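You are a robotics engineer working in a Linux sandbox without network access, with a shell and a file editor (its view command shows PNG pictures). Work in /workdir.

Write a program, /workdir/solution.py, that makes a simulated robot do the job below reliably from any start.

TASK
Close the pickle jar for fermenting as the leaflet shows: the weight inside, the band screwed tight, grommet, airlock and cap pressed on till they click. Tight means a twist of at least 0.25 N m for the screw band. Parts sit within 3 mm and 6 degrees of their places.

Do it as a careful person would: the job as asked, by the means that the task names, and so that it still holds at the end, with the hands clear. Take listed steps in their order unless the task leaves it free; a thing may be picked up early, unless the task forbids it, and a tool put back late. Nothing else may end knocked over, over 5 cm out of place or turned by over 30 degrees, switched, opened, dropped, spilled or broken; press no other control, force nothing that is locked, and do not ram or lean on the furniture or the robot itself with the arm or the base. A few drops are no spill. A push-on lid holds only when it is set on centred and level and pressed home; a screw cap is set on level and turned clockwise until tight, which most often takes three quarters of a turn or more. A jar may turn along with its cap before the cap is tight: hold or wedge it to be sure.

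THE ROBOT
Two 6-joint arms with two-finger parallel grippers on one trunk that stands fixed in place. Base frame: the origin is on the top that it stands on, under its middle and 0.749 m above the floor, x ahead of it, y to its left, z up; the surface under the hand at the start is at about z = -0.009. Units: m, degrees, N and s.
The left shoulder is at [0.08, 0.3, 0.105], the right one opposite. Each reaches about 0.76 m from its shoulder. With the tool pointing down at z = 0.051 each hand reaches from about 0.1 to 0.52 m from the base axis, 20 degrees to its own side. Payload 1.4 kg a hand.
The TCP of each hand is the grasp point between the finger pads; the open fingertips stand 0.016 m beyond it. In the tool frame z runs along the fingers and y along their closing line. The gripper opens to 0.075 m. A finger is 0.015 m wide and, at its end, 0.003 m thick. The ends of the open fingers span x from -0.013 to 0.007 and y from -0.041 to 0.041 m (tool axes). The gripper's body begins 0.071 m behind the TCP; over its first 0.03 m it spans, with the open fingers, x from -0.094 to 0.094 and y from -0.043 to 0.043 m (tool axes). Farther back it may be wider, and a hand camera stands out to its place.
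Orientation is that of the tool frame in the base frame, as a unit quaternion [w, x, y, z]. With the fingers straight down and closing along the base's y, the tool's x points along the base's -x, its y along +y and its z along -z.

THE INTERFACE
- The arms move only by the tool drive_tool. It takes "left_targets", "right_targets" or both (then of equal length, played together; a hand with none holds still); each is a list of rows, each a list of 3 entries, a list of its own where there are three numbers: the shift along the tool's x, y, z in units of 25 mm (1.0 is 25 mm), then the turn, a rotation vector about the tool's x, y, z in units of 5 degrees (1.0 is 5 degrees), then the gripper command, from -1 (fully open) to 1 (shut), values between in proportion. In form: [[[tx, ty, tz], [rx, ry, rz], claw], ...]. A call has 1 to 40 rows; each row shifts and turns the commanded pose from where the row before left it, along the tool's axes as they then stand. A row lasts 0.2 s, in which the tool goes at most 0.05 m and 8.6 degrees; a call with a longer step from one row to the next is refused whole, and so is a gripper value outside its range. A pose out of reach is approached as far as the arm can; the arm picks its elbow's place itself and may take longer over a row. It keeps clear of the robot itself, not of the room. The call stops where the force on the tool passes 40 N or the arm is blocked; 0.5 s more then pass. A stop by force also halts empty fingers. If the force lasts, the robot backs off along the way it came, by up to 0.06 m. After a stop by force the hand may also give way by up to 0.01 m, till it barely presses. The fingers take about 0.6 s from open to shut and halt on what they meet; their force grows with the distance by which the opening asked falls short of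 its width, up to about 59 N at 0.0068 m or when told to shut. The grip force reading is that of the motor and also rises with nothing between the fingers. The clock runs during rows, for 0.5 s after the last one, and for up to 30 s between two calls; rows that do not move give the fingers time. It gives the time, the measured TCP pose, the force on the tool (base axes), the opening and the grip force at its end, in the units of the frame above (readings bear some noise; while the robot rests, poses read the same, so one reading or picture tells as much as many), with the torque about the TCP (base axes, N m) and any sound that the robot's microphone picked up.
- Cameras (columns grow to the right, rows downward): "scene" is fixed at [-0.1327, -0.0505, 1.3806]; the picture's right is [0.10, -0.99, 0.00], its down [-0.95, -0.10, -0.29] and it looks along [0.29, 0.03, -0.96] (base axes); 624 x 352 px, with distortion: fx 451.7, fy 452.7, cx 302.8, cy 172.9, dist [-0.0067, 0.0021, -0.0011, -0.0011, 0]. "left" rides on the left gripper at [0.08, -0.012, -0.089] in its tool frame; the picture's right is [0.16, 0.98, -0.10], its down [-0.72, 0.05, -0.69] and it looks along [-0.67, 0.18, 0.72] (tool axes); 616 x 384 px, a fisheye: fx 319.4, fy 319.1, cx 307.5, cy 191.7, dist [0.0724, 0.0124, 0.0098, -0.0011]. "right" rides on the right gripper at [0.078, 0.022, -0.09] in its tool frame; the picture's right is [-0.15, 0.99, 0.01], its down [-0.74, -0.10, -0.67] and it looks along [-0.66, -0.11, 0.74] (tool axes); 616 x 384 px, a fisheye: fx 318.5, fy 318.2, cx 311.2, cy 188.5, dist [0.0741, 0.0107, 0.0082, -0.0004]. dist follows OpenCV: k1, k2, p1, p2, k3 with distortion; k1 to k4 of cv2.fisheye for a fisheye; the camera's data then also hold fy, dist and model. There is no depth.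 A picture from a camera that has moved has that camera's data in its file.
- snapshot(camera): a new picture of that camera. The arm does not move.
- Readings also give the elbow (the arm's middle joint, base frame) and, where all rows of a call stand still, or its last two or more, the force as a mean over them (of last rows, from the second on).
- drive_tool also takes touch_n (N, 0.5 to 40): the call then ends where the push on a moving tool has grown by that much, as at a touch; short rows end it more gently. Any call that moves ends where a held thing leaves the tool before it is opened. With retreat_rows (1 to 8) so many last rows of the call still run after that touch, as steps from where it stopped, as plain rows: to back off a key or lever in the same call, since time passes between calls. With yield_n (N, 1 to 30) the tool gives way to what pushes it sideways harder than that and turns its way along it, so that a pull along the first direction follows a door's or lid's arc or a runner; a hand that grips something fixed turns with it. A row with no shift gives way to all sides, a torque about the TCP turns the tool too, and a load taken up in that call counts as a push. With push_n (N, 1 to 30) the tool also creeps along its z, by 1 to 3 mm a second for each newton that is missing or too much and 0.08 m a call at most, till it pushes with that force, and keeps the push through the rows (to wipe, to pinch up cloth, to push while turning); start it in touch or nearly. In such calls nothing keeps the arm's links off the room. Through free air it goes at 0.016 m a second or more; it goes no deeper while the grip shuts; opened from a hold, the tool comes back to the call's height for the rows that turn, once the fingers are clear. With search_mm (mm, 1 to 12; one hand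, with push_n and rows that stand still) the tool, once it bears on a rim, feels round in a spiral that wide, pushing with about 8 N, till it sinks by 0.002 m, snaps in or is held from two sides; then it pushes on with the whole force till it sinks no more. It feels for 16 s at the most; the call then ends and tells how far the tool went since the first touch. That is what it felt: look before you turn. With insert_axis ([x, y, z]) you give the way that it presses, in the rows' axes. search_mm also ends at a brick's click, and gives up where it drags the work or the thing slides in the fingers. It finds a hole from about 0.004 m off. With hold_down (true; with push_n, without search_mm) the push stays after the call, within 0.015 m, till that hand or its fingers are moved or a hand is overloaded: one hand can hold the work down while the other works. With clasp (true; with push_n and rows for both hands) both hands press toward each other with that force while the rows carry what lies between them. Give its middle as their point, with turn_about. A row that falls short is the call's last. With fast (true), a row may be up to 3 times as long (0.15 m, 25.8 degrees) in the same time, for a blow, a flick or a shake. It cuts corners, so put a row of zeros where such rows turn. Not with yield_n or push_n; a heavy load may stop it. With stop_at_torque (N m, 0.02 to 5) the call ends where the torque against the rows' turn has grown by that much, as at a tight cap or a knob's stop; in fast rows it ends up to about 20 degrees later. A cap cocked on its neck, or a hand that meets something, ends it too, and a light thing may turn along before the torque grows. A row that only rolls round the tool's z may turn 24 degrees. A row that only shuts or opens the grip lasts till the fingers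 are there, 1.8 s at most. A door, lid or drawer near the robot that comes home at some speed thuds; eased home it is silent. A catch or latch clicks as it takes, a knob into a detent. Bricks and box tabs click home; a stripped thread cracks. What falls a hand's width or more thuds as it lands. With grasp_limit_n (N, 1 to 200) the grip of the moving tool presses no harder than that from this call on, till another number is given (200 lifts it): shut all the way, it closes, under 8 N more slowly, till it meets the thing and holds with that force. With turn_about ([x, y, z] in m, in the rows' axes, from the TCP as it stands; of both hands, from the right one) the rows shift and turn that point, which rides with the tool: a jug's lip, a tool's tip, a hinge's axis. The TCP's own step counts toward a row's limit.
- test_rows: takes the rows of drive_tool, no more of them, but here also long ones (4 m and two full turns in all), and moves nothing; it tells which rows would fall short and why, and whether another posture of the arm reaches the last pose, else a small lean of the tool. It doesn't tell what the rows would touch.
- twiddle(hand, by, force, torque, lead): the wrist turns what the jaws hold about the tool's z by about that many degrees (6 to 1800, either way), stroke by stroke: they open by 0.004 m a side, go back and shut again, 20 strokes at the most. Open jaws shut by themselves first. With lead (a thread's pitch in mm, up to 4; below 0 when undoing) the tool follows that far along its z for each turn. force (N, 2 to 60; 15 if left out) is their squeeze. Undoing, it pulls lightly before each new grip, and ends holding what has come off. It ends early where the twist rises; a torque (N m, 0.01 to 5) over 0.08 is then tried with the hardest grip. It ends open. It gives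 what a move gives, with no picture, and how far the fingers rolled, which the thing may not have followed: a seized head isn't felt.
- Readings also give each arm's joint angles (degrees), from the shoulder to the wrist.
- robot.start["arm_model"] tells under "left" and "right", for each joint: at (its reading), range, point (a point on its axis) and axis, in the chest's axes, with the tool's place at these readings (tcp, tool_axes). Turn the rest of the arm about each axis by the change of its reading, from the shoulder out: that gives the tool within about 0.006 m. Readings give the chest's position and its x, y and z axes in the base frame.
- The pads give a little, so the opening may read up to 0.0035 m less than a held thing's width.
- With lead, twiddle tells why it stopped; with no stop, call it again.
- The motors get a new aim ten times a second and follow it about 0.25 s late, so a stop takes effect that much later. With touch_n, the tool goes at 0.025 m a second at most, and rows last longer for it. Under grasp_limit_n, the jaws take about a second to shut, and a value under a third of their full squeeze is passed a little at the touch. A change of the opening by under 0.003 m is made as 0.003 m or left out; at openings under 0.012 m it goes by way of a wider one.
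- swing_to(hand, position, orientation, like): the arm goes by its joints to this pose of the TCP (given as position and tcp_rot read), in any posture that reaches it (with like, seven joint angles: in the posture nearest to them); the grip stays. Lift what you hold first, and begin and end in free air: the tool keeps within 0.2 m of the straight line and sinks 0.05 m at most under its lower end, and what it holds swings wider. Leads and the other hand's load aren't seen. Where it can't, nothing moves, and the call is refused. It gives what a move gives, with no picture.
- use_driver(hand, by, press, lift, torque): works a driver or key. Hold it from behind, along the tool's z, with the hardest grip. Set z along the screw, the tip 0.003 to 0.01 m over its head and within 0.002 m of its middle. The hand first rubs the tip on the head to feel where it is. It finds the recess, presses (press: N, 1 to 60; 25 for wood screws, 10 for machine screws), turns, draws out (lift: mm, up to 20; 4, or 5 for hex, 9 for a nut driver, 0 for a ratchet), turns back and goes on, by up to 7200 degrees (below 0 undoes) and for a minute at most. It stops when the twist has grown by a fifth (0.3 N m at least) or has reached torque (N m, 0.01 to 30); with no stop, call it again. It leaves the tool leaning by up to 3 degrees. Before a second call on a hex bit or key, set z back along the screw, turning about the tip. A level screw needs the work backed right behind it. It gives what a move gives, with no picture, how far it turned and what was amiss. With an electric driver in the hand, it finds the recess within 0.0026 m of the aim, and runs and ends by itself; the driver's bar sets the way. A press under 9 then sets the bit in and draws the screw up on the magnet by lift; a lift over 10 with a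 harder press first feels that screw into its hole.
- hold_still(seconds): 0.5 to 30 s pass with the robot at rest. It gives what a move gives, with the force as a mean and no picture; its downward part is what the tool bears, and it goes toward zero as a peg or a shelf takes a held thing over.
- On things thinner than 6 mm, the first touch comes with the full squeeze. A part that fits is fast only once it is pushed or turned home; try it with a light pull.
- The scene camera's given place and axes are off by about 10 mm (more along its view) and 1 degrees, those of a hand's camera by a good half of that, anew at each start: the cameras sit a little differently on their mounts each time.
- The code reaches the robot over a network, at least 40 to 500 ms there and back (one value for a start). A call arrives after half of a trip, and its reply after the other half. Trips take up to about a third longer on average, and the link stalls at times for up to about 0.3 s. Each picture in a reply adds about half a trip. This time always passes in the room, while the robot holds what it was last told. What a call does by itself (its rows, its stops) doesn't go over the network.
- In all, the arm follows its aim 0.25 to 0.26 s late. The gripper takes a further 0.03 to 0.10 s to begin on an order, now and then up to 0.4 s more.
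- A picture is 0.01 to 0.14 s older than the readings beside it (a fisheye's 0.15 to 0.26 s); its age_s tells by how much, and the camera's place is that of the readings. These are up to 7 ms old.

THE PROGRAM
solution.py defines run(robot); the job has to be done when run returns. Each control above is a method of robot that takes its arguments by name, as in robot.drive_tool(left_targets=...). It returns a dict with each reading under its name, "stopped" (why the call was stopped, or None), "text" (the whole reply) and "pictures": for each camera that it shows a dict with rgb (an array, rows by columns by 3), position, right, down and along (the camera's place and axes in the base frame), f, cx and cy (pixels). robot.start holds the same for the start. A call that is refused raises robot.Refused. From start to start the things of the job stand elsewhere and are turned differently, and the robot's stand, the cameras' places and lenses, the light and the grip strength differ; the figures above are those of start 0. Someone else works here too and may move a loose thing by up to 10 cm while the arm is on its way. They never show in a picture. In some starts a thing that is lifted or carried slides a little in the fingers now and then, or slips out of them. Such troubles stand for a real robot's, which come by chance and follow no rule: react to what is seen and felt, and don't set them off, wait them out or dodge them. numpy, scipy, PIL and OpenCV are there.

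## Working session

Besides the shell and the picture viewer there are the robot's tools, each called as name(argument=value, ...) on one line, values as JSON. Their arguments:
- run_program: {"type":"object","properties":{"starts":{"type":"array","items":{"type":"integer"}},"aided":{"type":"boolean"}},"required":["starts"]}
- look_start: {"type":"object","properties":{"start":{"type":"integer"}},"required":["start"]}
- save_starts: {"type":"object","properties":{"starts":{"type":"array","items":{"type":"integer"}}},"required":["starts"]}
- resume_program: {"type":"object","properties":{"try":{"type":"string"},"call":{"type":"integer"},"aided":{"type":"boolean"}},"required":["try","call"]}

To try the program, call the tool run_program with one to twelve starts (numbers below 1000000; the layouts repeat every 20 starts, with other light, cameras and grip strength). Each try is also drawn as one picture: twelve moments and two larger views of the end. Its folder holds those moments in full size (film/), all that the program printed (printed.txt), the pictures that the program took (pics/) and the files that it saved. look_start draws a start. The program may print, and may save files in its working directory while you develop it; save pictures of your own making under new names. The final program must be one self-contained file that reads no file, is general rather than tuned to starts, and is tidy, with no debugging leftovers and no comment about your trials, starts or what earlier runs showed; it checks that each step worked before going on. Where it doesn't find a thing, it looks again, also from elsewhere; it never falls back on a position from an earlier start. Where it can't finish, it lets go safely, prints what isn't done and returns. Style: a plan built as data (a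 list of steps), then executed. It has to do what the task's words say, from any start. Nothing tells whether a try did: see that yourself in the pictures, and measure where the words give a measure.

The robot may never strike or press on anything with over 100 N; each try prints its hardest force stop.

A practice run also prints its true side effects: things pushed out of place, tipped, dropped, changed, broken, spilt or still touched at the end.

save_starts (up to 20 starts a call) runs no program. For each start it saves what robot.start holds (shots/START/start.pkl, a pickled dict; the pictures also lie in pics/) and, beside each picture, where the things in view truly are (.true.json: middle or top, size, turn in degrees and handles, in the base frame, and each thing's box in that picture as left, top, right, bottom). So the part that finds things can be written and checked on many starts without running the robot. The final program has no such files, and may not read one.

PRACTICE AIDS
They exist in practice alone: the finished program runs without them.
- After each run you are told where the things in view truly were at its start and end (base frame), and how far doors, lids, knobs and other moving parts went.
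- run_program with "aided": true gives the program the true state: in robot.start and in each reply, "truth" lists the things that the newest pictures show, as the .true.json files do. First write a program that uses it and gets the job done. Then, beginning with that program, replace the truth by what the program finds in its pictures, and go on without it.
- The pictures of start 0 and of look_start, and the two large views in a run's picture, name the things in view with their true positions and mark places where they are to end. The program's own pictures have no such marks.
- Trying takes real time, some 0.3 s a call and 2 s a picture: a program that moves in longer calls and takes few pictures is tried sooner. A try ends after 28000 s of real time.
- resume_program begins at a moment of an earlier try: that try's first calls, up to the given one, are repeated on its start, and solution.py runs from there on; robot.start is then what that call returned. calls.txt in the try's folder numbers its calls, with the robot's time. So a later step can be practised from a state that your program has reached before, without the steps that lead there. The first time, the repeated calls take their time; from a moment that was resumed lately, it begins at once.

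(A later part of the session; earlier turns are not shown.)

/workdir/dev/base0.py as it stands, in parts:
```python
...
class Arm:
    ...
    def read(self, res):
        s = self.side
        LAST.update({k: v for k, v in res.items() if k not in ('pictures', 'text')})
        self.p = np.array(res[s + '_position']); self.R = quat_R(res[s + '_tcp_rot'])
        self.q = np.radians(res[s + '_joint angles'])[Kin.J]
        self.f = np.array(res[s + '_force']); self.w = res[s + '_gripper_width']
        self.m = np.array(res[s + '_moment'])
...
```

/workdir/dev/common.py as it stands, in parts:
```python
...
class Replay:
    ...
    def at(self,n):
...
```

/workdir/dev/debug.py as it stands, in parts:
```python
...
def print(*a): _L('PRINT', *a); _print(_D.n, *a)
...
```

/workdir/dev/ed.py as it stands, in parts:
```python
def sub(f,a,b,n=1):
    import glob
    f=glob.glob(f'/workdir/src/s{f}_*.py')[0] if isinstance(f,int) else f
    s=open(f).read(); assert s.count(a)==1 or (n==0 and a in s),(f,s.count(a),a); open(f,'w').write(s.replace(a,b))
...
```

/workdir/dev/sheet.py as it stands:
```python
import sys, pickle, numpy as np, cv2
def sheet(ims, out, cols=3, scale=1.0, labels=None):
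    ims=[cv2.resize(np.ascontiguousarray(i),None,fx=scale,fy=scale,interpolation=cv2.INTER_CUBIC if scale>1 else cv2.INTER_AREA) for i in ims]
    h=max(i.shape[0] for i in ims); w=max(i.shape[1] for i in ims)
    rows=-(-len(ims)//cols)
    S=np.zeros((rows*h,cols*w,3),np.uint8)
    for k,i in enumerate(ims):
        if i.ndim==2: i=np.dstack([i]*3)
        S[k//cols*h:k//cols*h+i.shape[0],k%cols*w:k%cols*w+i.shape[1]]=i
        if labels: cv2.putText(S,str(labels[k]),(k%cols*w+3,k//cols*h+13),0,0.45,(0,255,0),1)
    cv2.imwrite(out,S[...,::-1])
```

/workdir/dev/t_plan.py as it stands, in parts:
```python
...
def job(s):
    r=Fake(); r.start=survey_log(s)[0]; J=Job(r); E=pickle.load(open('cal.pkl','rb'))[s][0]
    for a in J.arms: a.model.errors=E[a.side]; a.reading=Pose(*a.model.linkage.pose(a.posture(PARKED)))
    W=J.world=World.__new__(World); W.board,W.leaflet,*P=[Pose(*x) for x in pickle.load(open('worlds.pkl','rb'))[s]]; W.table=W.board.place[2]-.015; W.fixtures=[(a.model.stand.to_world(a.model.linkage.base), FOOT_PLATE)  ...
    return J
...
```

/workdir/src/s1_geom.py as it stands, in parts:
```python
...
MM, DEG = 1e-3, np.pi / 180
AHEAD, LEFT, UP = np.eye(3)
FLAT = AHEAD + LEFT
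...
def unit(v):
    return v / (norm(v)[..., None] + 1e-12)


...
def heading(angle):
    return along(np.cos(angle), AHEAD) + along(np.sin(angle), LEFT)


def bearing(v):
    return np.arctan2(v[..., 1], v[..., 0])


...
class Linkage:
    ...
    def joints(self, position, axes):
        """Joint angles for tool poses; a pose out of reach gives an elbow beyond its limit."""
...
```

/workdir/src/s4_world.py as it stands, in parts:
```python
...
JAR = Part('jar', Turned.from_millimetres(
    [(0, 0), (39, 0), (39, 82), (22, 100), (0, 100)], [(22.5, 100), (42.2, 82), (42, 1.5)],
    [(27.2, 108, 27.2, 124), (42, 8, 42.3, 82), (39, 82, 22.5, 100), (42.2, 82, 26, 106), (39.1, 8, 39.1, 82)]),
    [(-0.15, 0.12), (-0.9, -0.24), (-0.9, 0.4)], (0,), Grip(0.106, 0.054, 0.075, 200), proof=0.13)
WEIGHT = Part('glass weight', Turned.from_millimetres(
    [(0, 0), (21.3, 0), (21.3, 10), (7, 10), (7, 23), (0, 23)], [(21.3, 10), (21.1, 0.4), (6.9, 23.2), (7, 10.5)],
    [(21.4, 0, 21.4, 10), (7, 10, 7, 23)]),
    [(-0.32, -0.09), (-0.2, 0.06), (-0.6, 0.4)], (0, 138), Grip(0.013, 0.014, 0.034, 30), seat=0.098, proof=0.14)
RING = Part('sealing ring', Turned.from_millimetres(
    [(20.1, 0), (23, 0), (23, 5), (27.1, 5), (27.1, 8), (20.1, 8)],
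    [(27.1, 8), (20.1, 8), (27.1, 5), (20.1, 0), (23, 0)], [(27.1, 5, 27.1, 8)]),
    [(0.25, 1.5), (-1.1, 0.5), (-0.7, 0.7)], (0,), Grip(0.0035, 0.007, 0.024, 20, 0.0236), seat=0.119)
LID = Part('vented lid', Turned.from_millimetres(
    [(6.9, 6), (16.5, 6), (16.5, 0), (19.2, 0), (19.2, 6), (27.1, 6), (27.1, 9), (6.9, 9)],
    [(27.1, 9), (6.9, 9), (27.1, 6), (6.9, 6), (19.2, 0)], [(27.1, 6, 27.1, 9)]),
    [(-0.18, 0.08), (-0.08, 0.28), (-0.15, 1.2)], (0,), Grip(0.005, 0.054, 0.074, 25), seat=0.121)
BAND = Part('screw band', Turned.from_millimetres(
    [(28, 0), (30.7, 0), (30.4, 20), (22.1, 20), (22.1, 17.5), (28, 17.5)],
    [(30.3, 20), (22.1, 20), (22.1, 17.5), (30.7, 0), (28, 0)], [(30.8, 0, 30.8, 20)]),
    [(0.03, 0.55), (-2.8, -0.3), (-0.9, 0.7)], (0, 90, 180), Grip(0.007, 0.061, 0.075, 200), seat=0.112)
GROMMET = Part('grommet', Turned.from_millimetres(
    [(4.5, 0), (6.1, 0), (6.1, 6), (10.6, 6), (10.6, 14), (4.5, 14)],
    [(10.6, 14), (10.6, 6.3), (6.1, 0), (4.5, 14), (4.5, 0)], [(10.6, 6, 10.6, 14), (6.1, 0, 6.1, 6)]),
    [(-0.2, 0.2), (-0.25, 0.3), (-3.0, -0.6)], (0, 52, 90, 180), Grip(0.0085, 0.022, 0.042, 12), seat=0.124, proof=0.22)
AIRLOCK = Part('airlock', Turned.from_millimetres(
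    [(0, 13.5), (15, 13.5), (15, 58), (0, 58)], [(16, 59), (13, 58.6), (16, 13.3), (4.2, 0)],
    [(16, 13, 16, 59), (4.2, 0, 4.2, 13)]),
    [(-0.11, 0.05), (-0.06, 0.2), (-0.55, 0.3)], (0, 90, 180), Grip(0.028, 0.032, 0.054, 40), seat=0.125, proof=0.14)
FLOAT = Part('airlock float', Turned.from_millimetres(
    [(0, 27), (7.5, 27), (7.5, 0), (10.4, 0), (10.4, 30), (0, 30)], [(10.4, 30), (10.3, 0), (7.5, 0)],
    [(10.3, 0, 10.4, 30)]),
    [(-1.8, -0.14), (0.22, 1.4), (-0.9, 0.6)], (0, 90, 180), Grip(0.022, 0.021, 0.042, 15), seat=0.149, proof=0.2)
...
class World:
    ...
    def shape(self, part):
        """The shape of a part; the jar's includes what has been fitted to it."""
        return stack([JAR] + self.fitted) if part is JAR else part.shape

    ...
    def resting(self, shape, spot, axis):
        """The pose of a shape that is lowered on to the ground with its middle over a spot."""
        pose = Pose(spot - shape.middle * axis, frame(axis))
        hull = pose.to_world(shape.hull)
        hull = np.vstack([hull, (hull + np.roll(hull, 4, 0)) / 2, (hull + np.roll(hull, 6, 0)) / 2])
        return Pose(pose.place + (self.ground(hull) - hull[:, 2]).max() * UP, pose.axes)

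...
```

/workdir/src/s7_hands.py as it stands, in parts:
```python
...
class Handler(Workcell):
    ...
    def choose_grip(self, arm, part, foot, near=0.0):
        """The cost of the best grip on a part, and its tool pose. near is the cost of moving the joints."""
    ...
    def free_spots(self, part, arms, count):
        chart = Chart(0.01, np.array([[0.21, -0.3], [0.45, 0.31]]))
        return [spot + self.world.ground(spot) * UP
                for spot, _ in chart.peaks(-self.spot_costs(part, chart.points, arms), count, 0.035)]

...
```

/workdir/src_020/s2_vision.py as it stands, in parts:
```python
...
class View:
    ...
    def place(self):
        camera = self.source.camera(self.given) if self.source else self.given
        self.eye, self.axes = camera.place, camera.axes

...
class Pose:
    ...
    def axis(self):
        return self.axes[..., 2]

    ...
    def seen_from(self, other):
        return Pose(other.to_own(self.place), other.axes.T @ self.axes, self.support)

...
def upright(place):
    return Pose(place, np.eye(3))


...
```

```bash
cd /workdir && cat dev/debug.py dev/common.py dev/t_plan.py dev/ed.py && cat build.sh
```

```text
# ================= development instrumentation
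import pickle as _pk, traceback as _tb, time as _tm, sys as _sys
_N = {'jar': 'pickle jar'}
class _D: log = []; rec = []; truth = {}; n = 0; crops = []; depth = 0; job = None; t = 0; last = {}
def _L(*a): _D.log.append(f'{_D.n:4d} ' + ' ' * _D.depth + ' '.join(str(x) for x in a))
def _f(v, k=1e3, d=1): return '(' + ' '.join(f'{x * k:.{d}f}' for x in np.ravel(v)) + ')'
def _rel(part):
    if part is None: return ""
    t, j = _D.truth.get(_N.get(part.name, part.name)), _D.truth.get('pickle jar')
    if not t or not j: return ''
    if part is JAR or norm(np.array(t['centre'][:2]) - j['centre'][:2]) > .04: return f"T{_f(t['centre'], d=0)} t{t['tilt']}"
    return f"T{_f(np.r_[np.array(t['centre'][:2]) - j['centre'][:2], t['centre'][2] - t['size'][2] / 2 - j['foot_top_z'][0] - part.seat], d=0)} t{t['tilt']}" + (f" y{t['yaw']:.0f}/{j['yaw']:.0f}" if part is BAND else '') + (f" JT{j['tilt']}" if j['tilt'] else '')
class _Robot:
    def __init__(self, r):
        self.r, self.start, self.Refused = r, r.start, r.Refused; self.keep('start', {}, r.start)
    def keep(self, name, kw, res):
        _D.truth.update({t['name']: t for t in res.get('truth', [])}); _D.t = res.get('time_s', _D.t); _D.last = res
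        _D.rec.append((name, kw, {k: ({c: {a: b for a, b in p.items() if a != 'rgb'} for c, p in v.items()} if k == 'pictures' else v) for k, v in res.items() if k != 'text'}))
    def __getattr__(self, name):
        def call(**kw):
            _D.n += 1
            if _D.n > _MAXCALLS: raise KeyboardInterrupt('call budget')
            try: res = getattr(self.r, name)(**kw)
            except self.Refused as e: _L('REFUSED', name, e); _D.rec.append((name, kw, str(e))); raise
            self.keep(name, kw, res)
            extra = {k: v for k, v in res.items() if not (k.startswith(('left_', 'right_', 'chest')) or 'allow' in k or 'so far' in k or k.startswith('stopped in') or k in ('text', 'truth', 'pictures', 'time_s', 'taken')) and v}
            if extra: _L('!', name, extra)
            return {k: v for k, v in res.items() if k != 'truth'}
        return call
def _crop(view, shape, pose, label, size=220):
    P = shape.edges(view, pose)[0]
    if not len(P): return
    U = view.project(P); u = (U.max(0) + U.min(0)) / 2; k = size / (np.ptp(U, axis=0).max() + 24)
    M = np.array([[-k, 0, size / 2 + k * u[0]], [0, -k, size / 2 + k * u[1]]])
    im = cv2.warpAffine(view.image, M, (size, size), flags=cv2.INTER_CUBIC)
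    im = (255 * (im / max(np.percentile(im, 99.5), 1)).clip(0, 1) ** 0.7).astype(np.uint8)
    for p, c in zip(U @ M[:, :2].T + M[:, 2], sample(view.clear, U)):
        if c > .5: cv2.circle(im, tuple((p * 16).astype(int)), 6, (0, 0, 255), -1, cv2.LINE_AA, 4)
    for col, w in (((0, 0, 0), 3), ((0, 255, 0), 1)): cv2.putText(im, f'{_D.n} {label} {pose.support:.2f}', (2, 12), 0, .42, col, w)
    _D.crops.append((_D.n, label, cv2.imencode('.jpg', im[..., ::-1])[1]))
def _safe(f, *a, **k):
    try: return f(*a, **k)
    except Exception as e: return f'DEBUG ERROR {e!r}'
def _wrap(owner, name, before=None, after=None):
    ns = globals()
    if not (name in ns if owner is None else hasattr(owner, name)): return
    f = ns[name] if owner is None else getattr(owner, name)
    def g(*a, **k):
        if before: _L(_safe(before, *a, **k))
        _D.depth += bool(before); caller = _sys._getframe(1).f_code.co_name
        try: r = f(*a, **k)
        finally: _D.depth -= bool(before)
        _D.caller = caller
        if after:
            m = _safe(after, r, *a, **k)
            if m: _L(m)
        return r
    if owner is None: ns[name] = g
    else: setattr(owner, name, g)
def _tilt(p): return f'{angle_between(p.axis, UP) / DEG:.1f}'
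def _drive(r, a, aims, **k):
    part = a.load or getattr(_D, 'part', None); mine = ''
    w = _D.job.world
    if a.load and w and JAR in w.poses and a.load is not JAR and norm((a.held.place - w.poses[JAR].place) * FLAT) < .04:
        mine = f'me{_f(a.held.at(part.shape.middle) - w.poses[JAR].at(part.seat + part.shape.middle))} t{_tilt(a.held)}'
    return f"{a.side[0]} n{len(aims)} {_f(a.tool.place, d=0)} e{_f(a.reading.place - a.aim.place)} F{_f(a.force, 1, 0)} Mz{a.moment[2]:.2f} w{a.width * 1e3:.1f} {mine} {_rel(part) if part else ''}"
_wrap(Arm, 'drive', None, _drive)
def _sight(r, view, shape, guesses, reach, tilt, pivot):
    side = [a.side[0] for a in _D.job.arms if a.model is view.source]
    _crop(view, shape, r, f'{_D.caller[:9]} {side[0] if side else "s"}')
    return f'sight {_D.caller} {side} r{shape.radius * 1e3:.0f} s{r.support:.2f} d{_f(r.at(pivot) - guesses[0].at(pivot))} ax{_f(r.axis[:2], 1 / DEG)} sd{_f(np.sqrt(np.diag(r.doubt)[:3]))}'
_wrap(None, 'sight', None, _sight)
def _match(r, w, views, part, *a):
    if len(views) == 1: _crop(views[0], w.shape(part), r, 'match')
_wrap(World, 'match', None, _match)
_wrap(World, 'note', None, lambda r, w, part, pose, *a: f'note {part.name} {r} s{pose.support:.2f} {_f(pose.at(part.shape.middle), d=0)} t{_tilt(pose)} {_rel(part)}')
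_wrap(Job, 'choose_grip', None, lambda r, j, arm, part, *a, **k: f'grip {arm.side} cost {r[0]:.1f} q{_f(arm.model.joints(r[1]), 1 / DEG, 0)} pitch {angle_between(r[1].axis, -j.world.poses[part].axis) / DEG:.0f}')
for _n in ('sight_seat', 'sight_gap'): _wrap(Job, _n, None, lambda r, j, arm, *a: f'SEAT {arm.load.name} {"own" if a else "side"} ' + (f'mid{_f(arm.held.at(arm.load.shape.middle) - r[0][0] - (arm.load.seat + arm.load.shape.middle - j.world.seat_shape().height) * UP)}' if r else 'none') + f' t{_tilt(arm.held)} {_rel(arm.load)}')
_wrap(Job, 'check_hold', None, lambda r, j, arm, *a, **k: f'hold {arm.load.name} {_f(arm.hold.at(arm.load.grip.height) - PINCH)} ax{_f(arm.hold.axis[:2], 1 / DEG)}')
_wrap(Job, 'watch', None, lambda r, j, arm, point, **k: f'watch {arm.side} {r} q{_f(arm.joints, 1 / DEG, 0)} d{norm(arm.model.camera_on(arm.tool).place - point):.2f}')
_wrap(Arm, 'lower', lambda arm, t, *a, **k: f'lower {a}', lambda r, arm, *a, **k: f'LOWERED {r * 1e3:.1f} {_rel(arm.load)}')
_wrap(None, 'blend', None, lambda r, e: f'blend {_f(r)} of ' + ' '.join(_f(v) for v, _ in e) if _D.caller == 'inspect' and norm(e[0][0]) > 0 else None)
for _n in ('take', 'find', 'let_go', 'set_down', 'present', 'twist', 'recover', 'push_home', 'rearrange', 'press_again'): _wrap(Job, _n, lambda *a, _n=_n, **k: _n)
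for _n in ('inspect', 'glimpse'): _wrap(Job, _n, lambda j, p: 'inspect', lambda r, j, p: f'INSPECT {p.name} {r} ' + (f'me{_f(j.world.poses[p].at(p.shape.middle) - j.world.poses[JAR].at(p.seat + p.shape.middle))} t{_tilt(j.world.poses[p])} ' if p in j.world.poses else '') + _rel(p))
_wrap(Part, 'likeness', None, lambda r, p, v, pose: f'like {r:.2f}' if _D.caller in ('inspect', 'glimpse') else None)
_wrap(Job, 'present', None, lambda arm, j, s: f'PRESENTED {s.part.name} {arm.side[0]} p{angle_between(arm.tool.axis, -UP) / DEG:.0f} me{_f(arm.held.at(s.part.shape.middle) - j.world.poses[JAR].at(s.part.seat + s.part.shape.middle))} {_rel(s.part)}')
_wrap(Job, 'weigh_height', None, lambda r, j, p, h, d: f'weigh {h * 1e3:.1f} -> {_f(j.world.poses[p].place)}')
def _step(job, step): _D.job = job; _D.part = step.part; return f'=== {step.words} t={_D.t}'
_wrap(None, 'carry_out', _step)
_wrap(Job, 'survey', lambda j, s: setattr(_D, 'job', j) or 'survey')
def _P(p): return p and (p.place, p.axes)
def _look(r, j, arm=None):
    w = j.world
    _D.looks.append(dict(n=_D.n, side=arm.side if arm else 'scene', cam=(r.eye, r.axes), caller=_D.caller, truth=dict(_D.truth), pic=len(_D.looks) + 1,
        arms={a.side: dict(reading=_P(a.reading), width=a.width, load=a.load and a.load.name, hold=_P(a.hold), errors=a.model.errors, cast=a.model.cast, mount=_P(a.model.mount)) for a in j.arms},
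        scene=(j.scene_camera.errors, j.scene_camera.cast),
        world=w and dict(board=_P(w.board), leaflet=_P(w.leaflet), poses={p.name: _P(x) for p, x in w.poses.items()}, fitted=[p.name for p in w.fitted])))
_D.looks = []
_wrap(Job, 'look', None, _look)
_print, _run = print, run
def print(*a): _L('PRINT', *a); _print(_D.n, *a)
_MAXCALLS = 1100
def run(robot):
    t0 = _tm.process_time()
    try: _run(_Robot(robot))
    except BaseException: _L(_tb.format_exc()[-600:]); _print(_tb.format_exc()[-300:])
    finally:
        _L('END', f't={_D.t} cpu={_tm.process_time() - t0:.0f}', *[f'{p.name.split()[-1][:4]}:{_rel(p)[1:]}' for p in PARTS])
        open('log.txt', 'w').write('\n'.join(_D.log)); _pk.dump(_D.rec, open('rec.pkl', 'wb')); _pk.dump(_D.looks, open('looks.pkl', 'wb')); _pk.dump(_D.crops, open('crops.pkl', 'wb'))
import pickle,json,glob,sys,os,time
os.environ['OMP_NUM_THREADS']=os.environ['OPENBLAS_NUM_THREADS']='1'
for _f in sorted(glob.glob('/workdir/src/s[0-9]_*.py')): exec(compile(open(_f).read(),_f,'exec'))
from sheet import sheet
cv2.setNumThreads(1)
np.set_printoptions(linewidth=220,suppress=True,precision=2)
NAMES={'pickle jar':'jar','glass weight':'weight','sealing ring':'ring','vented lid':'lid','airlock float':'float','screw band':'band','grommet':'grommet','airlock':'airlock','airlock cap':'cap','pickling board':'board','pickling leaflet':'leaflet'}
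def rd(r,h): return Pose(np.array(r[h+'_position']),Rotation.from_quat(np.roll(r[h+'_tcp_rot'],-1)).as_matrix())
def survey_log(s): return pickle.load(open(glob.glob(f'/workdir/runs/01[01]_start{s}/log.pkl')[0],'rb'))
def crop(view, P, size=310, marks=True, pad=24):
    U = view.project(P); u = (U.max(0) + U.min(0)) / 2; k = size / (np.ptp(U, axis=0).max() + pad)
    M = np.array([[-k, 0, size / 2 + k * u[0]], [0, -k, size / 2 + k * u[1]]])
    im = cv2.warpAffine(view.image, M, (size, size), flags=cv2.INTER_CUBIC)
    im = (255 * (im / max(np.percentile(im, 99.5),1)).clip(0, 1) ** 0.7).astype(np.uint8)
    if marks:
        for p,c in zip(U @ M[:, :2].T + M[:, 2],sample(view.clear,U)): cv2.circle(im, tuple((p * 16).astype(int)), 8, (0, 0, 255) if c>.5 else (255,0,255), -1, cv2.LINE_AA, 4)
    return im
def overlay(view, P, im=None, col=(0,255,255)):
    im = view.image.clip(0,255).astype(np.uint8) if im is None else im
    for p in view.project(P):
        if abs(p).max()<2000: cv2.circle(im, tuple((p * 16).astype(int)), 10, col, -1, cv2.LINE_AA, 4)
    return im
def pmap(f,xs):
    import multiprocessing as mp
    with mp.get_context('fork').Pool(2) as p: return p.map(f,xs,1)
def load_survey(s):
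    L=survey_log(s); st=L[0]; M={}
    for i,h in enumerate(('left','right')):
        K=Linkage(st['arm_model'][h],np.array(st['chest position']))
        M[h]=ArmModel(K,rd(st,h),View(st['pictures'][h]),st[h+'_gripper_width'])
    M['scene']=FixedCamera()
    V=[View(L[3]['pictures']['scene'],M['scene'])]
    for e in L[4:]:
        h=e['cam']; V.append(M[h].view(e['pictures'][h],e['read'][h+'_gripper_width']))
    for e in L[1:3]:
        h=e['cam']; V.append(M[h].view(e['pictures'][h],e['read'][h+'_gripper_width']))
    for v,e in zip(V,L[3:]):
        v.arms=[x for h in('left','right') for x in M[h].bodies(M[h].linkage.joints(rd(e['read'],h).place,rd(e['read'],h).axes),e['read'][h+'_gripper_width'])[:2 if e['cam']==h else None]]
    T={}
    for e in L: T.update({NAMES[t['name']]:t for t in e['truth'] if t['name'] in NAMES})
    return M,V,T
def foot(t): return np.r_[t['centre'][:2],t['foot_top_z'][0]]
def calibrated(s):
    M,V,T=load_survey(s); E,b=pickle.load(open('/workdir/dev/cal.pkl','rb'))[s]; b=Pose(*b)
    for h in M: M[h].errors=E[h]
    for v in V: v.place()
    tb=T['board']; G=b.carrying(Pose(np.zeros(3),np.eye(3)).seen_from(Pose(foot(tb)+.015*UP,about(UP,tb['yaw']*DEG))))
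    return M,V,T,b,G
def run_views(path,s):
    M,V,T,b,G=calibrated(s); out=[]
    for e in pickle.load(open(f'/workdir/runs/{path}_start{s}/log.pkl','rb')):
        T=dict(T); T.update({NAMES[t['name']]:t for t in e.get('truth',[]) if t['name'] in NAMES})
        h=e.get('cam')
        if h in('left','right') and e['read']:
            v=M[h].view(e['pictures'][h],e['read'][h+'_gripper_width']); v.tag=e['tag']; v.T=T; v.side=h; v.w=e['read'][h+'_gripper_width']; out.append(v)
    return M,out,b,G
class Fake:
    class Refused(Exception): pass
BY={p.name:p for p in PARTS}; BY['pickle jar']=JAR
def _p(x): return x and Pose(*x)
def rundir(run,s): return f'/workdir/runs/{run:03d}_start{s}'
class Replay:
    def __init__(self,run,s=None):
        self.dir=rundir(run,s) if s is not None else run; self.rec=pickle.load(open(self.dir+'/rec.pkl','rb')); self.looks=pickle.load(open(self.dir+'/looks.pkl','rb'))
        self.files=sorted((f for f in glob.glob(self.dir+'/pics/*.png') if not f.split('/')[-1].startswith('000_')),key=lambda f:int(f.split('/')[-1].split('_')[0]))
        r=Fake(); r.start=self.rec[0][2]
        for c,p in r.start['pictures'].items(): p['rgb']=cv2.imread(f'{self.dir}/pics/000_{c}.png')[...,::-1]
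        self.job=Job(r); self.name=self.dir.split('/')[-1].replace('_start',':')
    def at(self,n):
        L=n if isinstance(n,dict) else next(l for l in self.looks if l['n']==n); J=self.job
        for a in J.arms:
            d=L['arms'][a.side]; a.reading=_p(d['reading']); a.width=a.opening=d['width']; a.load=BY.get(d['load']); a.hold=_p(d['hold']); a.model.errors=d['errors']; a.model.cast=d['cast']
        J.scene_camera.errors,J.scene_camera.cast=L['scene']
        w=L['world']
        if w:
            W=J.world=World.__new__(World); W.board=_p(w['board']); W.fixtures=[(a.model.stand.to_world(a.model.linkage.base), FOOT_PLATE) for a in J.arms]+list(MAST); W.leaflet=_p(w['leaflet']); W.table=W.board.place[2]-BOARD_SIZE[2]; W.poses={BY[k]:_p(v) for k,v in w['poses'].items()}; W.fitted=[BY[k] for k in w['fitted']]
        pic=dict(self.rec[L['n']][2]['pictures'][L['side']]); f=self.files[L['pic']-1]; assert L['side'] in f; pic['rgb']=cv2.imread(f)[...,::-1]
        arm={a.side:a for a in J.arms}.get(L['side'])
        v=arm.model.view(pic,arm.width) if arm else View(pic,J.scene_camera)
        v.arms=[b for e in J.arms for b in e.model.bodies(e.joints,e.width)[:2 if e is arm else None]]
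        v.arm=arm; v.T={NAMES.get(k,k):t for k,t in L['truth'].items()}; v.L=L
        return v
def rundirs(*runs): return [d for r in runs for d in sorted(glob.glob(f'/workdir/runs/{r:03d}_start*')) if os.path.exists(d+'/looks.pkl')]
exec(open('common.py').read())
class Fake:
    class Refused(Exception): pass
def world(s):
    global calibrate,spot_board
    M,V,T,b,G=calibrated(s); calibrate=lambda v,x:b; spot_board=lambda v:0; V=V[:11]
    W=World(V)
    for p in PARTS: W.note(p,W.search(V,p))
    return [(x.place,x.axes) for x in [W.board,W.leaflet]+[W.poses[p] for p in PARTS]]
def job(s):
    r=Fake(); r.start=survey_log(s)[0]; J=Job(r); E=pickle.load(open('cal.pkl','rb'))[s][0]
    for a in J.arms: a.model.errors=E[a.side]; a.reading=Pose(*a.model.linkage.pose(a.posture(PARKED)))
    W=J.world=World.__new__(World); W.board,W.leaflet,*P=[Pose(*x) for x in pickle.load(open('worlds.pkl','rb'))[s]]; W.table=W.board.place[2]-.015; W.fixtures=[(a.model.stand.to_world(a.model.linkage.base), FOOT_PLATE) for a in J.arms]+list(MAST); W.poses=dict(zip(PARTS,P)); W.fitted=[]
    return J
def one(s):
    J=job(s); W=J.world; t0=time.time(); out=[f'{s}']
    def take(p,foot=None):
        c,tool,a=min(((*J.choose_grip(a,p,foot),a) for a in J.arms),key=lambda x:x[0]); nm=p.name.split()[-1][:2]
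        if not np.isfinite(c): out.append(nm+':NONE'); return None
        o=J.other(a); J.park=lambda x,p=PARKED: setattr(x,"reading",Pose(*x.model.linkage.pose(x.posture(p)))); J.park(a); J.make_way(a,a.model.joints(tool))
        q=a.model.joints(tool); ok=J.route(a,a.model.joints(a.within_reach(tool.shifted(-.045*tool.axis)))) is not None
        h=W.poses.pop(p).seen_from(tool); a.load=p; a.hold=Pose(h.place,frame(h.axis)); a.width=p.grip.width
        out.append(f"{nm}:{a.side[0]}{np.arctan2(-h.axis[0],-h.axis[2])/DEG:.0f}"+(f'/c{c:.0f}' if c>7 else '')+('' if ok else '!ROUTE')); return a
    J.take=take; J.berth=float(os.environ.get("B",J.berth)); J.travel=lambda a,g: J.route(a,g) is None and out.append('!ROUTE2')
    for a in J.arms: a.settle=a.lower=lambda *x:0
    def let_go(a,t):
        P=t.carrying(a.hold); out.append(f'->{(P.place[:2]*100).round()}t{angle_between(P.axis,UP)/DEG:.0f}'.replace('.','')); W.poses[a.load]=W.resting(a.load.shape,P.place,UP); a.load=None
    J.let_go=let_go; J.examine=lambda *a:True
    try:
        out.append(str((W.poses[JAR].place[:2]*100).round()).replace('.','')); J.station_jar()
        for st in PLAN[2:]:
            a=J.fetch(st.part,W.poses[JAR].at(st.part.seat+st.entry+.006)); a.load=None; W.fitted.append(st.part)
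    except Setback as e: out.append('SETBACK '+str(e))
    print(*out,'%.0fs'%(time.time()-t0),flush=True)
if __name__=='__main__':
    if not os.path.exists('worlds.pkl'): pickle.dump(pmap(world,range(20)),open('worlds.pkl','wb'))
    pmap(one,[int(a) for a in sys.argv[1:]] or range(20))
def sub(f,a,b,n=1):
    import glob
    f=glob.glob(f'/workdir/src/s{f}_*.py')[0] if isinstance(f,int) else f
    s=open(f).read(); assert s.count(a)==1 or (n==0 and a in s),(f,s.count(a),a); open(f,'w').write(s.replace(a,b))
def between(f,a,b,new):
    """replace from start of a up to start of b"""
    import glob
    f=glob.glob(f'/workdir/src/s{f}_*.py')[0] if isinstance(f,int) else f
    s=open(f).read(); assert s.count(a)==1,(f,s.count(a),a); i=s.index(a); j=s.index(b,i+len(a)) if b else len(s); open(f,'w').write(s[:i]+new+s[j:])
#!/bin/sh
cd /workdir; cat src/s[0-9]_*.py > solution.py; [ "$1" = final ] || cat dev/debug.py $1 >> solution.py; python -c "import ast;ast.parse(open('solution.py').read())"; wc -l solution.py
```

```bash
cd /workdir/dev && time python t_plan.py 4 5 7 13 11 0
```

```text
5 [34  7] ja:l12 ->[28  0]t0 we:l12 ri:l10 li:NONE li:l-25 ->[40 19]t0 li:l12 ba:l24 gr:r22 ai:r18 fl:l24 ca:r22 22s
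4 [15  6] ja:l10 ->[24  2]t0 we:l10 ri:l10 li:r10 ba:l10 gr:l10 ai:r16 fl:NONE fl:r90/c11 ->[34 -6]t90 fl:r24 ca:r20 23s
13 [28 16] ja:l22 ->[ 29 -13]t0 we:r10 ri:l22 li:r18 ba:l24 gr:l24 ai:r10 fl:r20 ca:r14 19s
7 [41 19] ja:l10 ->[24  0]t0 we:r10 ri:l10 li:NONE li:l-35 ->[39 13]t0 li:l10 ba:r28 gr:l10 ai:l16 fl:r24 ca:r20 22s
0 [30 16] we:NONE we:l-5 ->[42 19]t0 we:l10 ri:l10 li:l10 ba:l10 gr:l10 ai:l12 fl:l22 ca:l18 19s
11 [ 23 -18] ja:r20 ->[25 11]t0 we:l10 ri:l10 li:l10 ba:l10 gr:l10 ai:l16 fl:l24 ca:l20 22s
real	1m6.295s
user	2m9.292s
sys	0m1.049s
```

```bash
cd /workdir/dev && python - <<'E'
from ed import *
sub('/workdir/dev/t_plan.py',"W.poses[a.load]=W.resting(a.load.shape,P.place,UP); a.load=None","W.poses[a.load]=W.resting(a.load.shape,P.at(a.load.shape.middle),UP if P.axis[2]>.9 else unit(P.axis*FLAT)); a.load=None")
E
time python t_plan.py 4 2; cat cr.py pic.py lg.sh; ls /workdir/runs | tail -15
```

```text
2 [35  4] ja:l10 ->[27  1]t0 we:l12 ri:l10 li:l10 ba:l34 gr:r14 ai:r18 fl:r30 ca:r22 17s
4 [15  6] ja:l10 ->[24  2]t0 we:l10 ri:l10 li:r10 ba:l10 gr:l10 ai:r16 fl:NONE fl:r90/c11 ->[34 -6]t90 fl:NONE fl:r90/c8 ->[34 -6]t90 fl:NONE fl:r90/c8 ->[34 -6]t90 fl:NONE fl:r90/c8 ->[34 -6]t90 SETBACK there is no good grip on the airlock float 24s
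import sys,pickle,cv2,glob,numpy as np
from sheet import sheet
# cr.py run:start:lo-hi[:label] ...
I=[]
for a in sys.argv[1:]:
    r,s,rg,*lab=a.split(':'); lo,hi=map(int,rg.split('-'))
    for n,l,j in pickle.load(open(glob.glob(f'/workdir/runs/{int(r):03d}_start{s}/crops.pkl')[0],'rb')):
        if lo<=n<=hi and (not lab or lab[0] in l): I.append(cv2.imdecode(j,1)[...,::-1])
sheet(I,'/workdir/v/a.png',min(7,len(I))); print(len(I))
exec(open('common.py').read())
# pic.py run:start:call ... : full pictures with fixtures and board drawn
I=[]
for a in sys.argv[1:]:
    r,s,n=a.split(':'); R=Replay(int(r),s); v=R.at(int(n)); W=R.job.world; im=None
    def box(m,h):
        C=m+h*CUBE; return np.vstack([np.linspace(C[i],C[j],25) for i in range(8) for j in range(i) if (CUBE[i]!=CUBE[j]).sum()==1])
    if W:
        im=overlay(v,W.board.to_world(box(-BOARD_SIZE*UP/2,BOARD_SIZE/2)),im,(0,255,0))
        for m,h in W.fixtures: im=overlay(v,box(m,h),im,(255,0,0))
    I.append((v.image.astype(np.uint8) if im is None else im)[::-1,::-1])
while len(I)%2: I.append(0*I[0])
cv2.imwrite('/workdir/v/a.png',np.vstack([np.hstack([cv2.resize(x,(770,480)) for x in I[i:i+2]]) for i in range(0,len(I),2)])[...,::-1])
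#!/bin/sh
# lg.sh run start from to [exclude-regex]
awk -v a=${3:-0} -v b=${4:-99999} '$1+0>=a && $1+0<=b || $1+0==0' /workdir/runs/$(printf %03d $1)_start$2/log.txt | grep -Ev "${5:-zzzz}" | sed 's/  */ /g' | cut -c1-170
019_start57
019_start59
020_start31
020_start34
020_start35
020_start42
020_start43
020_start44
020_start45
020_start47
020_start48
020_start50
020_start53
020_start56
021_start53
real	0m25.383s
user	0m42.430s
sys	0m0.503s
```

```bash
cd /workdir/dev && ./lg.sh 20 42 380 530 '^ *[0-9]+ +[lr] n[0-9]|sight |blend|lower \(|hold |watch|twist' | cut -c1-190 | head -120
```

```text
 0 === look over the table t=0.0
 380 SEAT airlock own mid(-0.2 -0.5 19.2) t0.3 T(-1 -2 20) t0
 381 SEAT airlock side mid(-0.7 -2.3 20.8) t0.3 T(-1 -2 20) t0
 383 SEAT airlock own mid(0.2 0.3 19.3) t0.4 T(-1 -2 20) t1
 384 SEAT airlock side mid(-1.1 -1.5 21.4) t0.4 T(-1 -2 20) t1
 384 PRESENTED airlock r p17 me(-0.8 -1.0 21.1) T(-1 -2 20) t1
 394 LOWERED 1.2 T(1 -1 1) t0
 401 ! drive_tool {'heard': 'snap'}
 401 LOWERED -2.1 T(1 -1 -0) t0
 401 let_go
 404 === put the float into the airlock t=699.4
 404 present
 404 take
 404 grip left cost inf q(-50 48 -50 -4 -22 110) pitch 22
 404 grip right cost 5.0 q(39 71 -86 20 25 -78) pitch 24
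 407 note airlock float True s0.77 (318 -46 23) t0.6 T(323 -47 25) t0
 407 weigh 10.0 -> (318.6 -47.0 9.7)
 407 grip right cost 5.9 q(39 71 -86 20 25 -78) pitch 24
 416 SEAT airlock float own mid(-0.9 0.8 60.3) t1.9 T(-3 -2 62) t1
 420 SEAT airlock float own mid(0.3 -0.1 41.6) t0.3 T(-1 -3 44) t2
 420 PRESENTED airlock float r p22 me(-0.2 -0.9 42.7) T(-1 -3 44) t2
 434 LOWERED 1.7 T(1 1 30) t26
 434 let_go
 438 inspect
 440 like 0.00
 440 like 0.00
 442 like 0.00
 442 like 0.00
 442 INSPECT airlock float False me(5.0 6.7 27.6) t2.2 T(368 54 20) t89
 442 PRINT Setback: the airlock float has not dropped into its place.
 442 recover
 442 inspect
 444 like 0.00
 444 like 0.00
 446 like 0.00
 446 like 0.00
 446 INSPECT airlock float False me(5.0 6.7 27.6) t2.2 T(368 54 20) t89
 446 present
 446 take
 446 grip left cost 3.3 q(-53 82 -59 -1 1 1) pitch 22
 446 grip right cost 3.8 q(57 75 -52 4 3 -0) pitch 24
 449 note airlock float False s0.14 (253 30 198) t28.5 T(368 54 20) t89
 449 PRINT Setback: the airlock float is not where it was.
 449 recover
 449 present
 449 find
 452 note airlock float False s0.23 (369 50 17) t89.1 T(368 54 20) t89
 463 note airlock float True s0.43 (367 52 21) t92.5 T(368 54 20) t89
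 463 take
 463 grip left cost inf q(-62 57 -146 151 45 159) pitch 22
 463 grip right cost inf q(74 43 -85 51 -67 -96) pitch 24
 463 rearrange
 463 take
 463 grip left cost 12.3 q(-31 46 -56 3 -18 -13) pitch 105
 463 grip right cost 16.1 q(36 27 -26 -8 31 44) pitch 120
 465 note airlock float True s0.56 (365 53 20) t92.4 T(368 54 20) t89
 465 grip left cost 14.0 q(-30 48 -59 5 -18 -15) pitch 105
 475 set_down
 483 LOWERED -0.1 T(412 179 20) t90
 483 let_go
 487 take
 487 grip left cost inf q(-20 51 -160 178 0 181) pitch 22
 487 grip right cost inf q(73 2 -0 -5 -65 -83) pitch 24
 487 rearrange
 487 take
 487 grip left cost 5.6 q(-19 93 -123 72 -0 1) pitch 50
 487 grip right cost 9.4 q(69 23 -23 18 -33 -91) pitch 55
 489 note airlock float True s0.58 (412 182 23) t90.9 T(413 182 20) t89
 489 grip left cost 6.3 q(-19 93 -124 72 -0 1) pitch 50
 496 set_down
 502 LOWERED 1.6 T(411 181 27) t135
 502 let_go
 505 take
 505 grip left cost 4.5 q(-24 101 -135 83 23 -61) pitch 22
 505 grip right cost 5.2 q(67 32 -33 37 -40 -1) pitch 24
 507 note airlock float True s0.47 (406 192 20) t92.1 T(399 188 20) t89
 507 grip left cost inf q(-5 47 -160 183 -22 -169) pitch 22
 507 rearrange
 507 take
 507 grip left cost 6.1 q(-14 95 -127 74 -9 13) pitch 50
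 507 grip right cost inf q(42 31 -46 52 42 73) pitch 120
 509 note airlock float True s0.36 (419 180 18) t94.4 T(399 188 20) t89
 509 grip left cost 10.6 q(-17 90 -121 72 -5 10) pitch 55
 514 PRINT Setback: the hand met something on its way.
 514 recover
 515 present
 515 take
 515 grip left cost inf q(-10 41 -156 188 -15 -172) pitch 22
 515 grip right cost inf q(72 0 -0 -20 -67 -63) pitch 24
 515 rearrange
 515 take
 515 grip left cost 12.0 q(-17 90 -121 72 -5 10) pitch 55
 515 grip right cost inf q(40 30 -44 49 43 67) pitch 120
 517 note airlock float True s0.38 (416 183 18) t95.0 T(399 188 20) t89
 517 grip left cost 12.9 q(-17 91 -123 73 -5 10) pitch 55
 520 PRINT Setback: the hand met something on its way.
 520 recover
 521 present
 521 take
 521 grip left cost inf q(-10 39 -157 191 -16 -171) pitch 22
 521 grip right cost inf q(73 -0 -0 -21 -68 -62) pitch 24
 521 rearrange
 521 take
 521 grip left cost 15.2 q(-17 91 -123 73 -5 10) pitch 55
 521 grip right cost inf q(40 25 -35 41 47 64) pitch 125
 523 note airlock float True s0.36 (404 188 21) t88.2 T(399 188 20) t89
 523 grip left cost 12.7 q(-18 94 -123 69 -0 -0) pitch 50
```

```bash
cd /workdir/dev && cat > t5.py <<'E'
import sys
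exec(open('t_plan.py').read().split("def one")[0])
J=job(4); W=J.world; W.poses[JAR]=upright(np.array([.24,.02,W.board.place[2]]))
for p in (WEIGHT,RING,LID,BAND,GROMMET,AIRLOCK): W.poses.pop(p); W.fitted.append(p)
print({p.name:(x.place*100).round(1) for p,x in W.poses.items()}, W.poses[FLOAT].axis, W.leaflet.place, bearing(W.leaflet.axes[:,0])/DEG)
print(J.free_spots(FLOAT,[J.arms[1]],3),J.free_spots(FLOAT,[J.arms[0]],3))
for spot in ([.34,-.06,0],[.3,-.2,0],[.36,-.15,0]):
  print(spot)
  for h in range(-180,180,30):
    W.poses[FLOAT]=W.resting(FLOAT.shape,np.array(spot),heading(h*DEG)); out=[]
    for a in J.arms:
        c,t=J.choose_grip(a,FLOAT,None); hh=W.poses[FLOAT].seen_from(t)
        out.append(f'{a.side[0]} c{c:.1f} p{np.arctan2(-hh.axis[0],-hh.axis[2])/DEG:.0f} q{(a.model.joints(t)/DEG).round()}')
    print(h,*out)
E
python t5.py
```

```text
{'jar': array([24. ,  2. ,  1.2]), 'airlock cap': array([ 29.3, -19.4,   1.1]), 'airlock float': array([ -0.5, -11.6,   0.7])} [-0.87  0.49 -0.02] [ 0.28 -0.28 -0.  ] -125.77142591337136
[array([ 0.35, -0.07,  0.01]), array([ 0.33, -0.1 ,  0.01]), array([ 0.37, -0.04,  0.01])] [array([ 0.43,  0.29, -0.  ]), array([ 0.42,  0.21, -0.  ]), array([0.39, 0.13, 0.01])]
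[0.34, -0.06, 0]
-180 l c9.9 p-85 q[-51.  44. -47.   8.   2. -55.] r c9.3 p-75 q[  37.   80. -103.   44.    2.   37.]
-150 l c12.9 p-115 q[-40.  42. -51.   9. -28. -72.] r c8.4 p-55 q[  35.   90. -119.   66.    9.   11.]
-120 l c8.5 p65 q[-68.  32. -34.  -1.  27.  43.] r c7.4 p-65 q[  34.   78. -100.   43.   16.  -23.]
-90 l c9.0 p95 q[-55.  36. -32.   2.  -5.  30.] r c7.4 p-60 q[  35.   83. -107.   48.   20.  -55.]
-60 l cinf p105 q[-38.  29. -30.   1. -49.  13.] r c8.9 p95 q[ 34.  60. -74.   6.  -5.  92.]
-30 l c10.5 p100 q[-56.  31. -23.  -3.  16. -29.] r c9.4 p85 q[ 32.  52. -62.   2.   0.  60.]
0 l c8.3 p90 q[-45.  41. -42.   8.  -7. -50.] r c10.0 p100 q[ 35.  68. -85.  30.  -1.  34.]
30 l c6.5 p60 q[-35.  34. -40.   0. -32. -65.] r c6.8 p85 q[ 39.  48. -55.   3.  -0.   7.]
60 l c5.8 p45 q[-31.  48. -74.  28. -47. -95.] r c9.0 p85 q[ 39.  42. -47.  -5.  11. -26.]
90 l c10.5 p-75 q[-47.  41. -41.   3. -23.  37.] r c11.0 p120 q[ 34.  70. -89.  32.  28. -53.]
120 l cinf p-90 q[-70.  29. -34.  -4.  50. -19.] r c10.3 p110 q[ 40.  60. -73.  10.  20. -82.]
150 l cinf p-65 q[-69.  36. -42.   3.  48. -35.] r c11.5 p105 q[  41.   72.  -91.   21.   16. -112.]
[0.3, -0.2, 0]
-180 l cinf p40 q[-83.  31. -43.  24.  48.  96.] r cinf p-95 q[  -7.   70. -108.   21.   50.  -20.]
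-150 l cinf p85 q[-73.  27. -18.   6.   6.  73.] r cinf p-95 q[  1.  53. -85.  -6.  39. -48.]
-120 l cinf p125 q[-60.  28. -20.  13. -32.  50.] r cinf p40 q[ -20.   98. -148.   63.   48.  104.]
-90 l c15.4 p135 q[-58.  46. -59.  54. -28.  14.] r cinf p-130 q[ 45.  58. -91.   3. -28. -40.]
-60 l c12.3 p115 q[-65.  28. -17.  17.   0.  -9.] r c11.6 p105 q[  18.  103. -125.   40.  -12.   76.]
-30 l c11.9 p110 q[-61.  32. -27.  22.  -4. -38.] r c10.8 p110 q[  20.   98. -120.   41.  -11.   48.]
0 l c13.1 p105 q[-61.  33. -28.  17.   4. -67.] r c12.1 p105 q[  31.   83. -106.   29.  -21.   25.]
30 l cinf p85 q[-56.  58. -96.  92. -10. -93.] r cinf p85 q[ 48.  56. -88.   4. -48.  30.]
60 l cinf p-60 q[-59.  29. -20.   8. -28.  53.] r cinf p-130 q[ -10.   81. -126.   33.   46.  113.]
90 l cinf p-90 q[-80.  19. -14.  11.  49.  12.] r cinf p45 q[ 49.  50. -81.  -5. -29. -34.]
120 l c10.3 p-55 q[-60.  52. -65.  52. -14. -14.] r c9.1 p65 q[ 48.  68. -97.   8. -20. -74.]
150 l c10.3 p-50 q[-75.  39. -42.  29.  34. -36.] r c8.8 p55 q[  59.  105. -141.   53.  -35.  -94.]
[0.36, -0.15, 0]
-180 l cinf p40 q[-75.  41. -68.  46.  46. 108.] r cinf p-95 q[  3.  61. -97.  32.  52.  -5.]
-150 l cinf p85 q[-65.  24. -14.  -1.   4.  81.] r cinf p-95 q[  8.  41. -65.  -8.  43. -41.]
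-120 l cinf p125 q[-52.  29. -25.  13. -34.  60.] r cinf p-75 q[ 10.  45. -66.  -7.  39. -56.]
-90 l cinf p135 q[-45.  29. -34.  28. -50.  18.] r cinf p-130 q[ 44.  41. -65.  -5. -29. -41.]
-60 l cinf p115 q[-43.  20. -17.  18. -49.  -6.] r cinf p-130 q[ 49.  57. -91.  20. -38. -68.]
-30 l cinf p95 q[-41.  25. -31.  29. -51. -27.] r cinf p-130 q[  50.   75. -118.   53.  -40. -105.]
0 l cinf p-125 q[-70.  24. -27.   5.  36. 110.] r cinf p100 q[ 41.  41. -58.  -7. -41.  43.]
30 l cinf p85 q[-45.  56. -96.  93. -18. -86.] r cinf p85 q[ 46.  39. -61.  -4. -48.  28.]
60 l cinf p-60 q[-50.  29. -24.   8. -30.  63.] r cinf p85 q[ 53.  60. -96.  38. -54.  -8.]
90 l cinf p-95 q[-72.  28. -37.  26.  49.  18.] r cinf p55 q[ 46.  40. -60.  -6. -25. -41.]
120 l cinf p-75 q[-71.  23. -20.  11.  44.  -4.] r cinf p40 q[ 56.  47. -83.   9. -45. -56.]
150 l cinf p-55 q[-71.  21. -16.   7.  47. -28.] r cinf p40 q[  59.   69. -119.   52.  -51.  -94.]
```

```bash
cd /workdir/dev && ./lg.sh 20 43 700 800 '^ *[0-9]+ +[lr] n[0-9]|sight |blend|lower \(|hold |watch|twist|grip' | cut -c1-150 | head -40; python cr.py 20:43:715-760:match 20:42:463-510:match 20:44:395-440:match
```

```text
 0 === look over the table t=0.0
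 705 ! drive_tool {'stopped': 'stopped in row 3 (right hand): the force on the tool passed its limit at 41 N (the readings are from after the stop); t
 705 LOWERED 3.3 
 711 PRINT Setback: the airlock cap did not click.
 711 recover
 711 present
 711 take
 715 note airlock cap False s0.22 (241 90 174) t29.4 T(201 -59 17) t180
 715 PRINT Setback: the airlock cap is not where it was.
 715 recover
 715 present
 715 find
 718 note airlock cap True s0.63 (193 -59 20) t1.0 T(201 -59 17) t180
 718 take
 721 note airlock cap True s0.70 (193 -62 17) t1.0 T(201 -59 17) t180
 721 weigh 11.2 -> (193.5 -61.8 11.2)
 730 LOWERED 0.5 
 730 weigh 11.7 -> (193.3 -61.5 11.7)
 739 SEAT airlock cap own mid(-0.3 -0.4 34.9) t0.2 T(0 0 34) t180
 745 SEAT airlock cap own mid(0.8 0.9 16.3) t0.1 T(1 2 15) t180
 746 SEAT airlock cap side mid(0.3 1.8 16.6) t0.1 T(1 2 15) t180
 746 PRESENTED airlock cap l p18 me(0.2 1.4 16.8) T(1 2 15) t180
 752 LOWERED 9.4 T(-1 0 9) t180
 760 LOWERED 9.0 T(0 0 9) t180
 769 LOWERED 8.9 T(-1 1 9) t180
 777 LOWERED 8.8 T(0 0 9) t180
 784 LOWERED 8.9 T(0 1 9) t180
 792 LOWERED 9.0 T(0 0 9) t180
 800 LOWERED 8.8 T(0 0 9) t180
 ~~~~~~~~~~^^^^^^^^^^^^^^^^^^^^^^^^^^^^^^^^^
 File "solution.py", line 1997, in g
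 try: r = f(*a, **k)
 ~^^^^^^^^^
 File "solution.py", line 1105, in drive
 reply = self.link.call('drive_tool', **{f'{self.side}_targets': rows}, **options)
 File "solution.py", line 981, in call
 reply = getattr(self.robot, control)(**arguments)
 File "solution.py", line 1968, in call
 if _D.n > _MAXCALLS: raise KeyboardInterrupt('call budget')
 ^^^^^^^^^^^^^^^^^^^^^^^^^^^^^^^^^^^^^^
10
```

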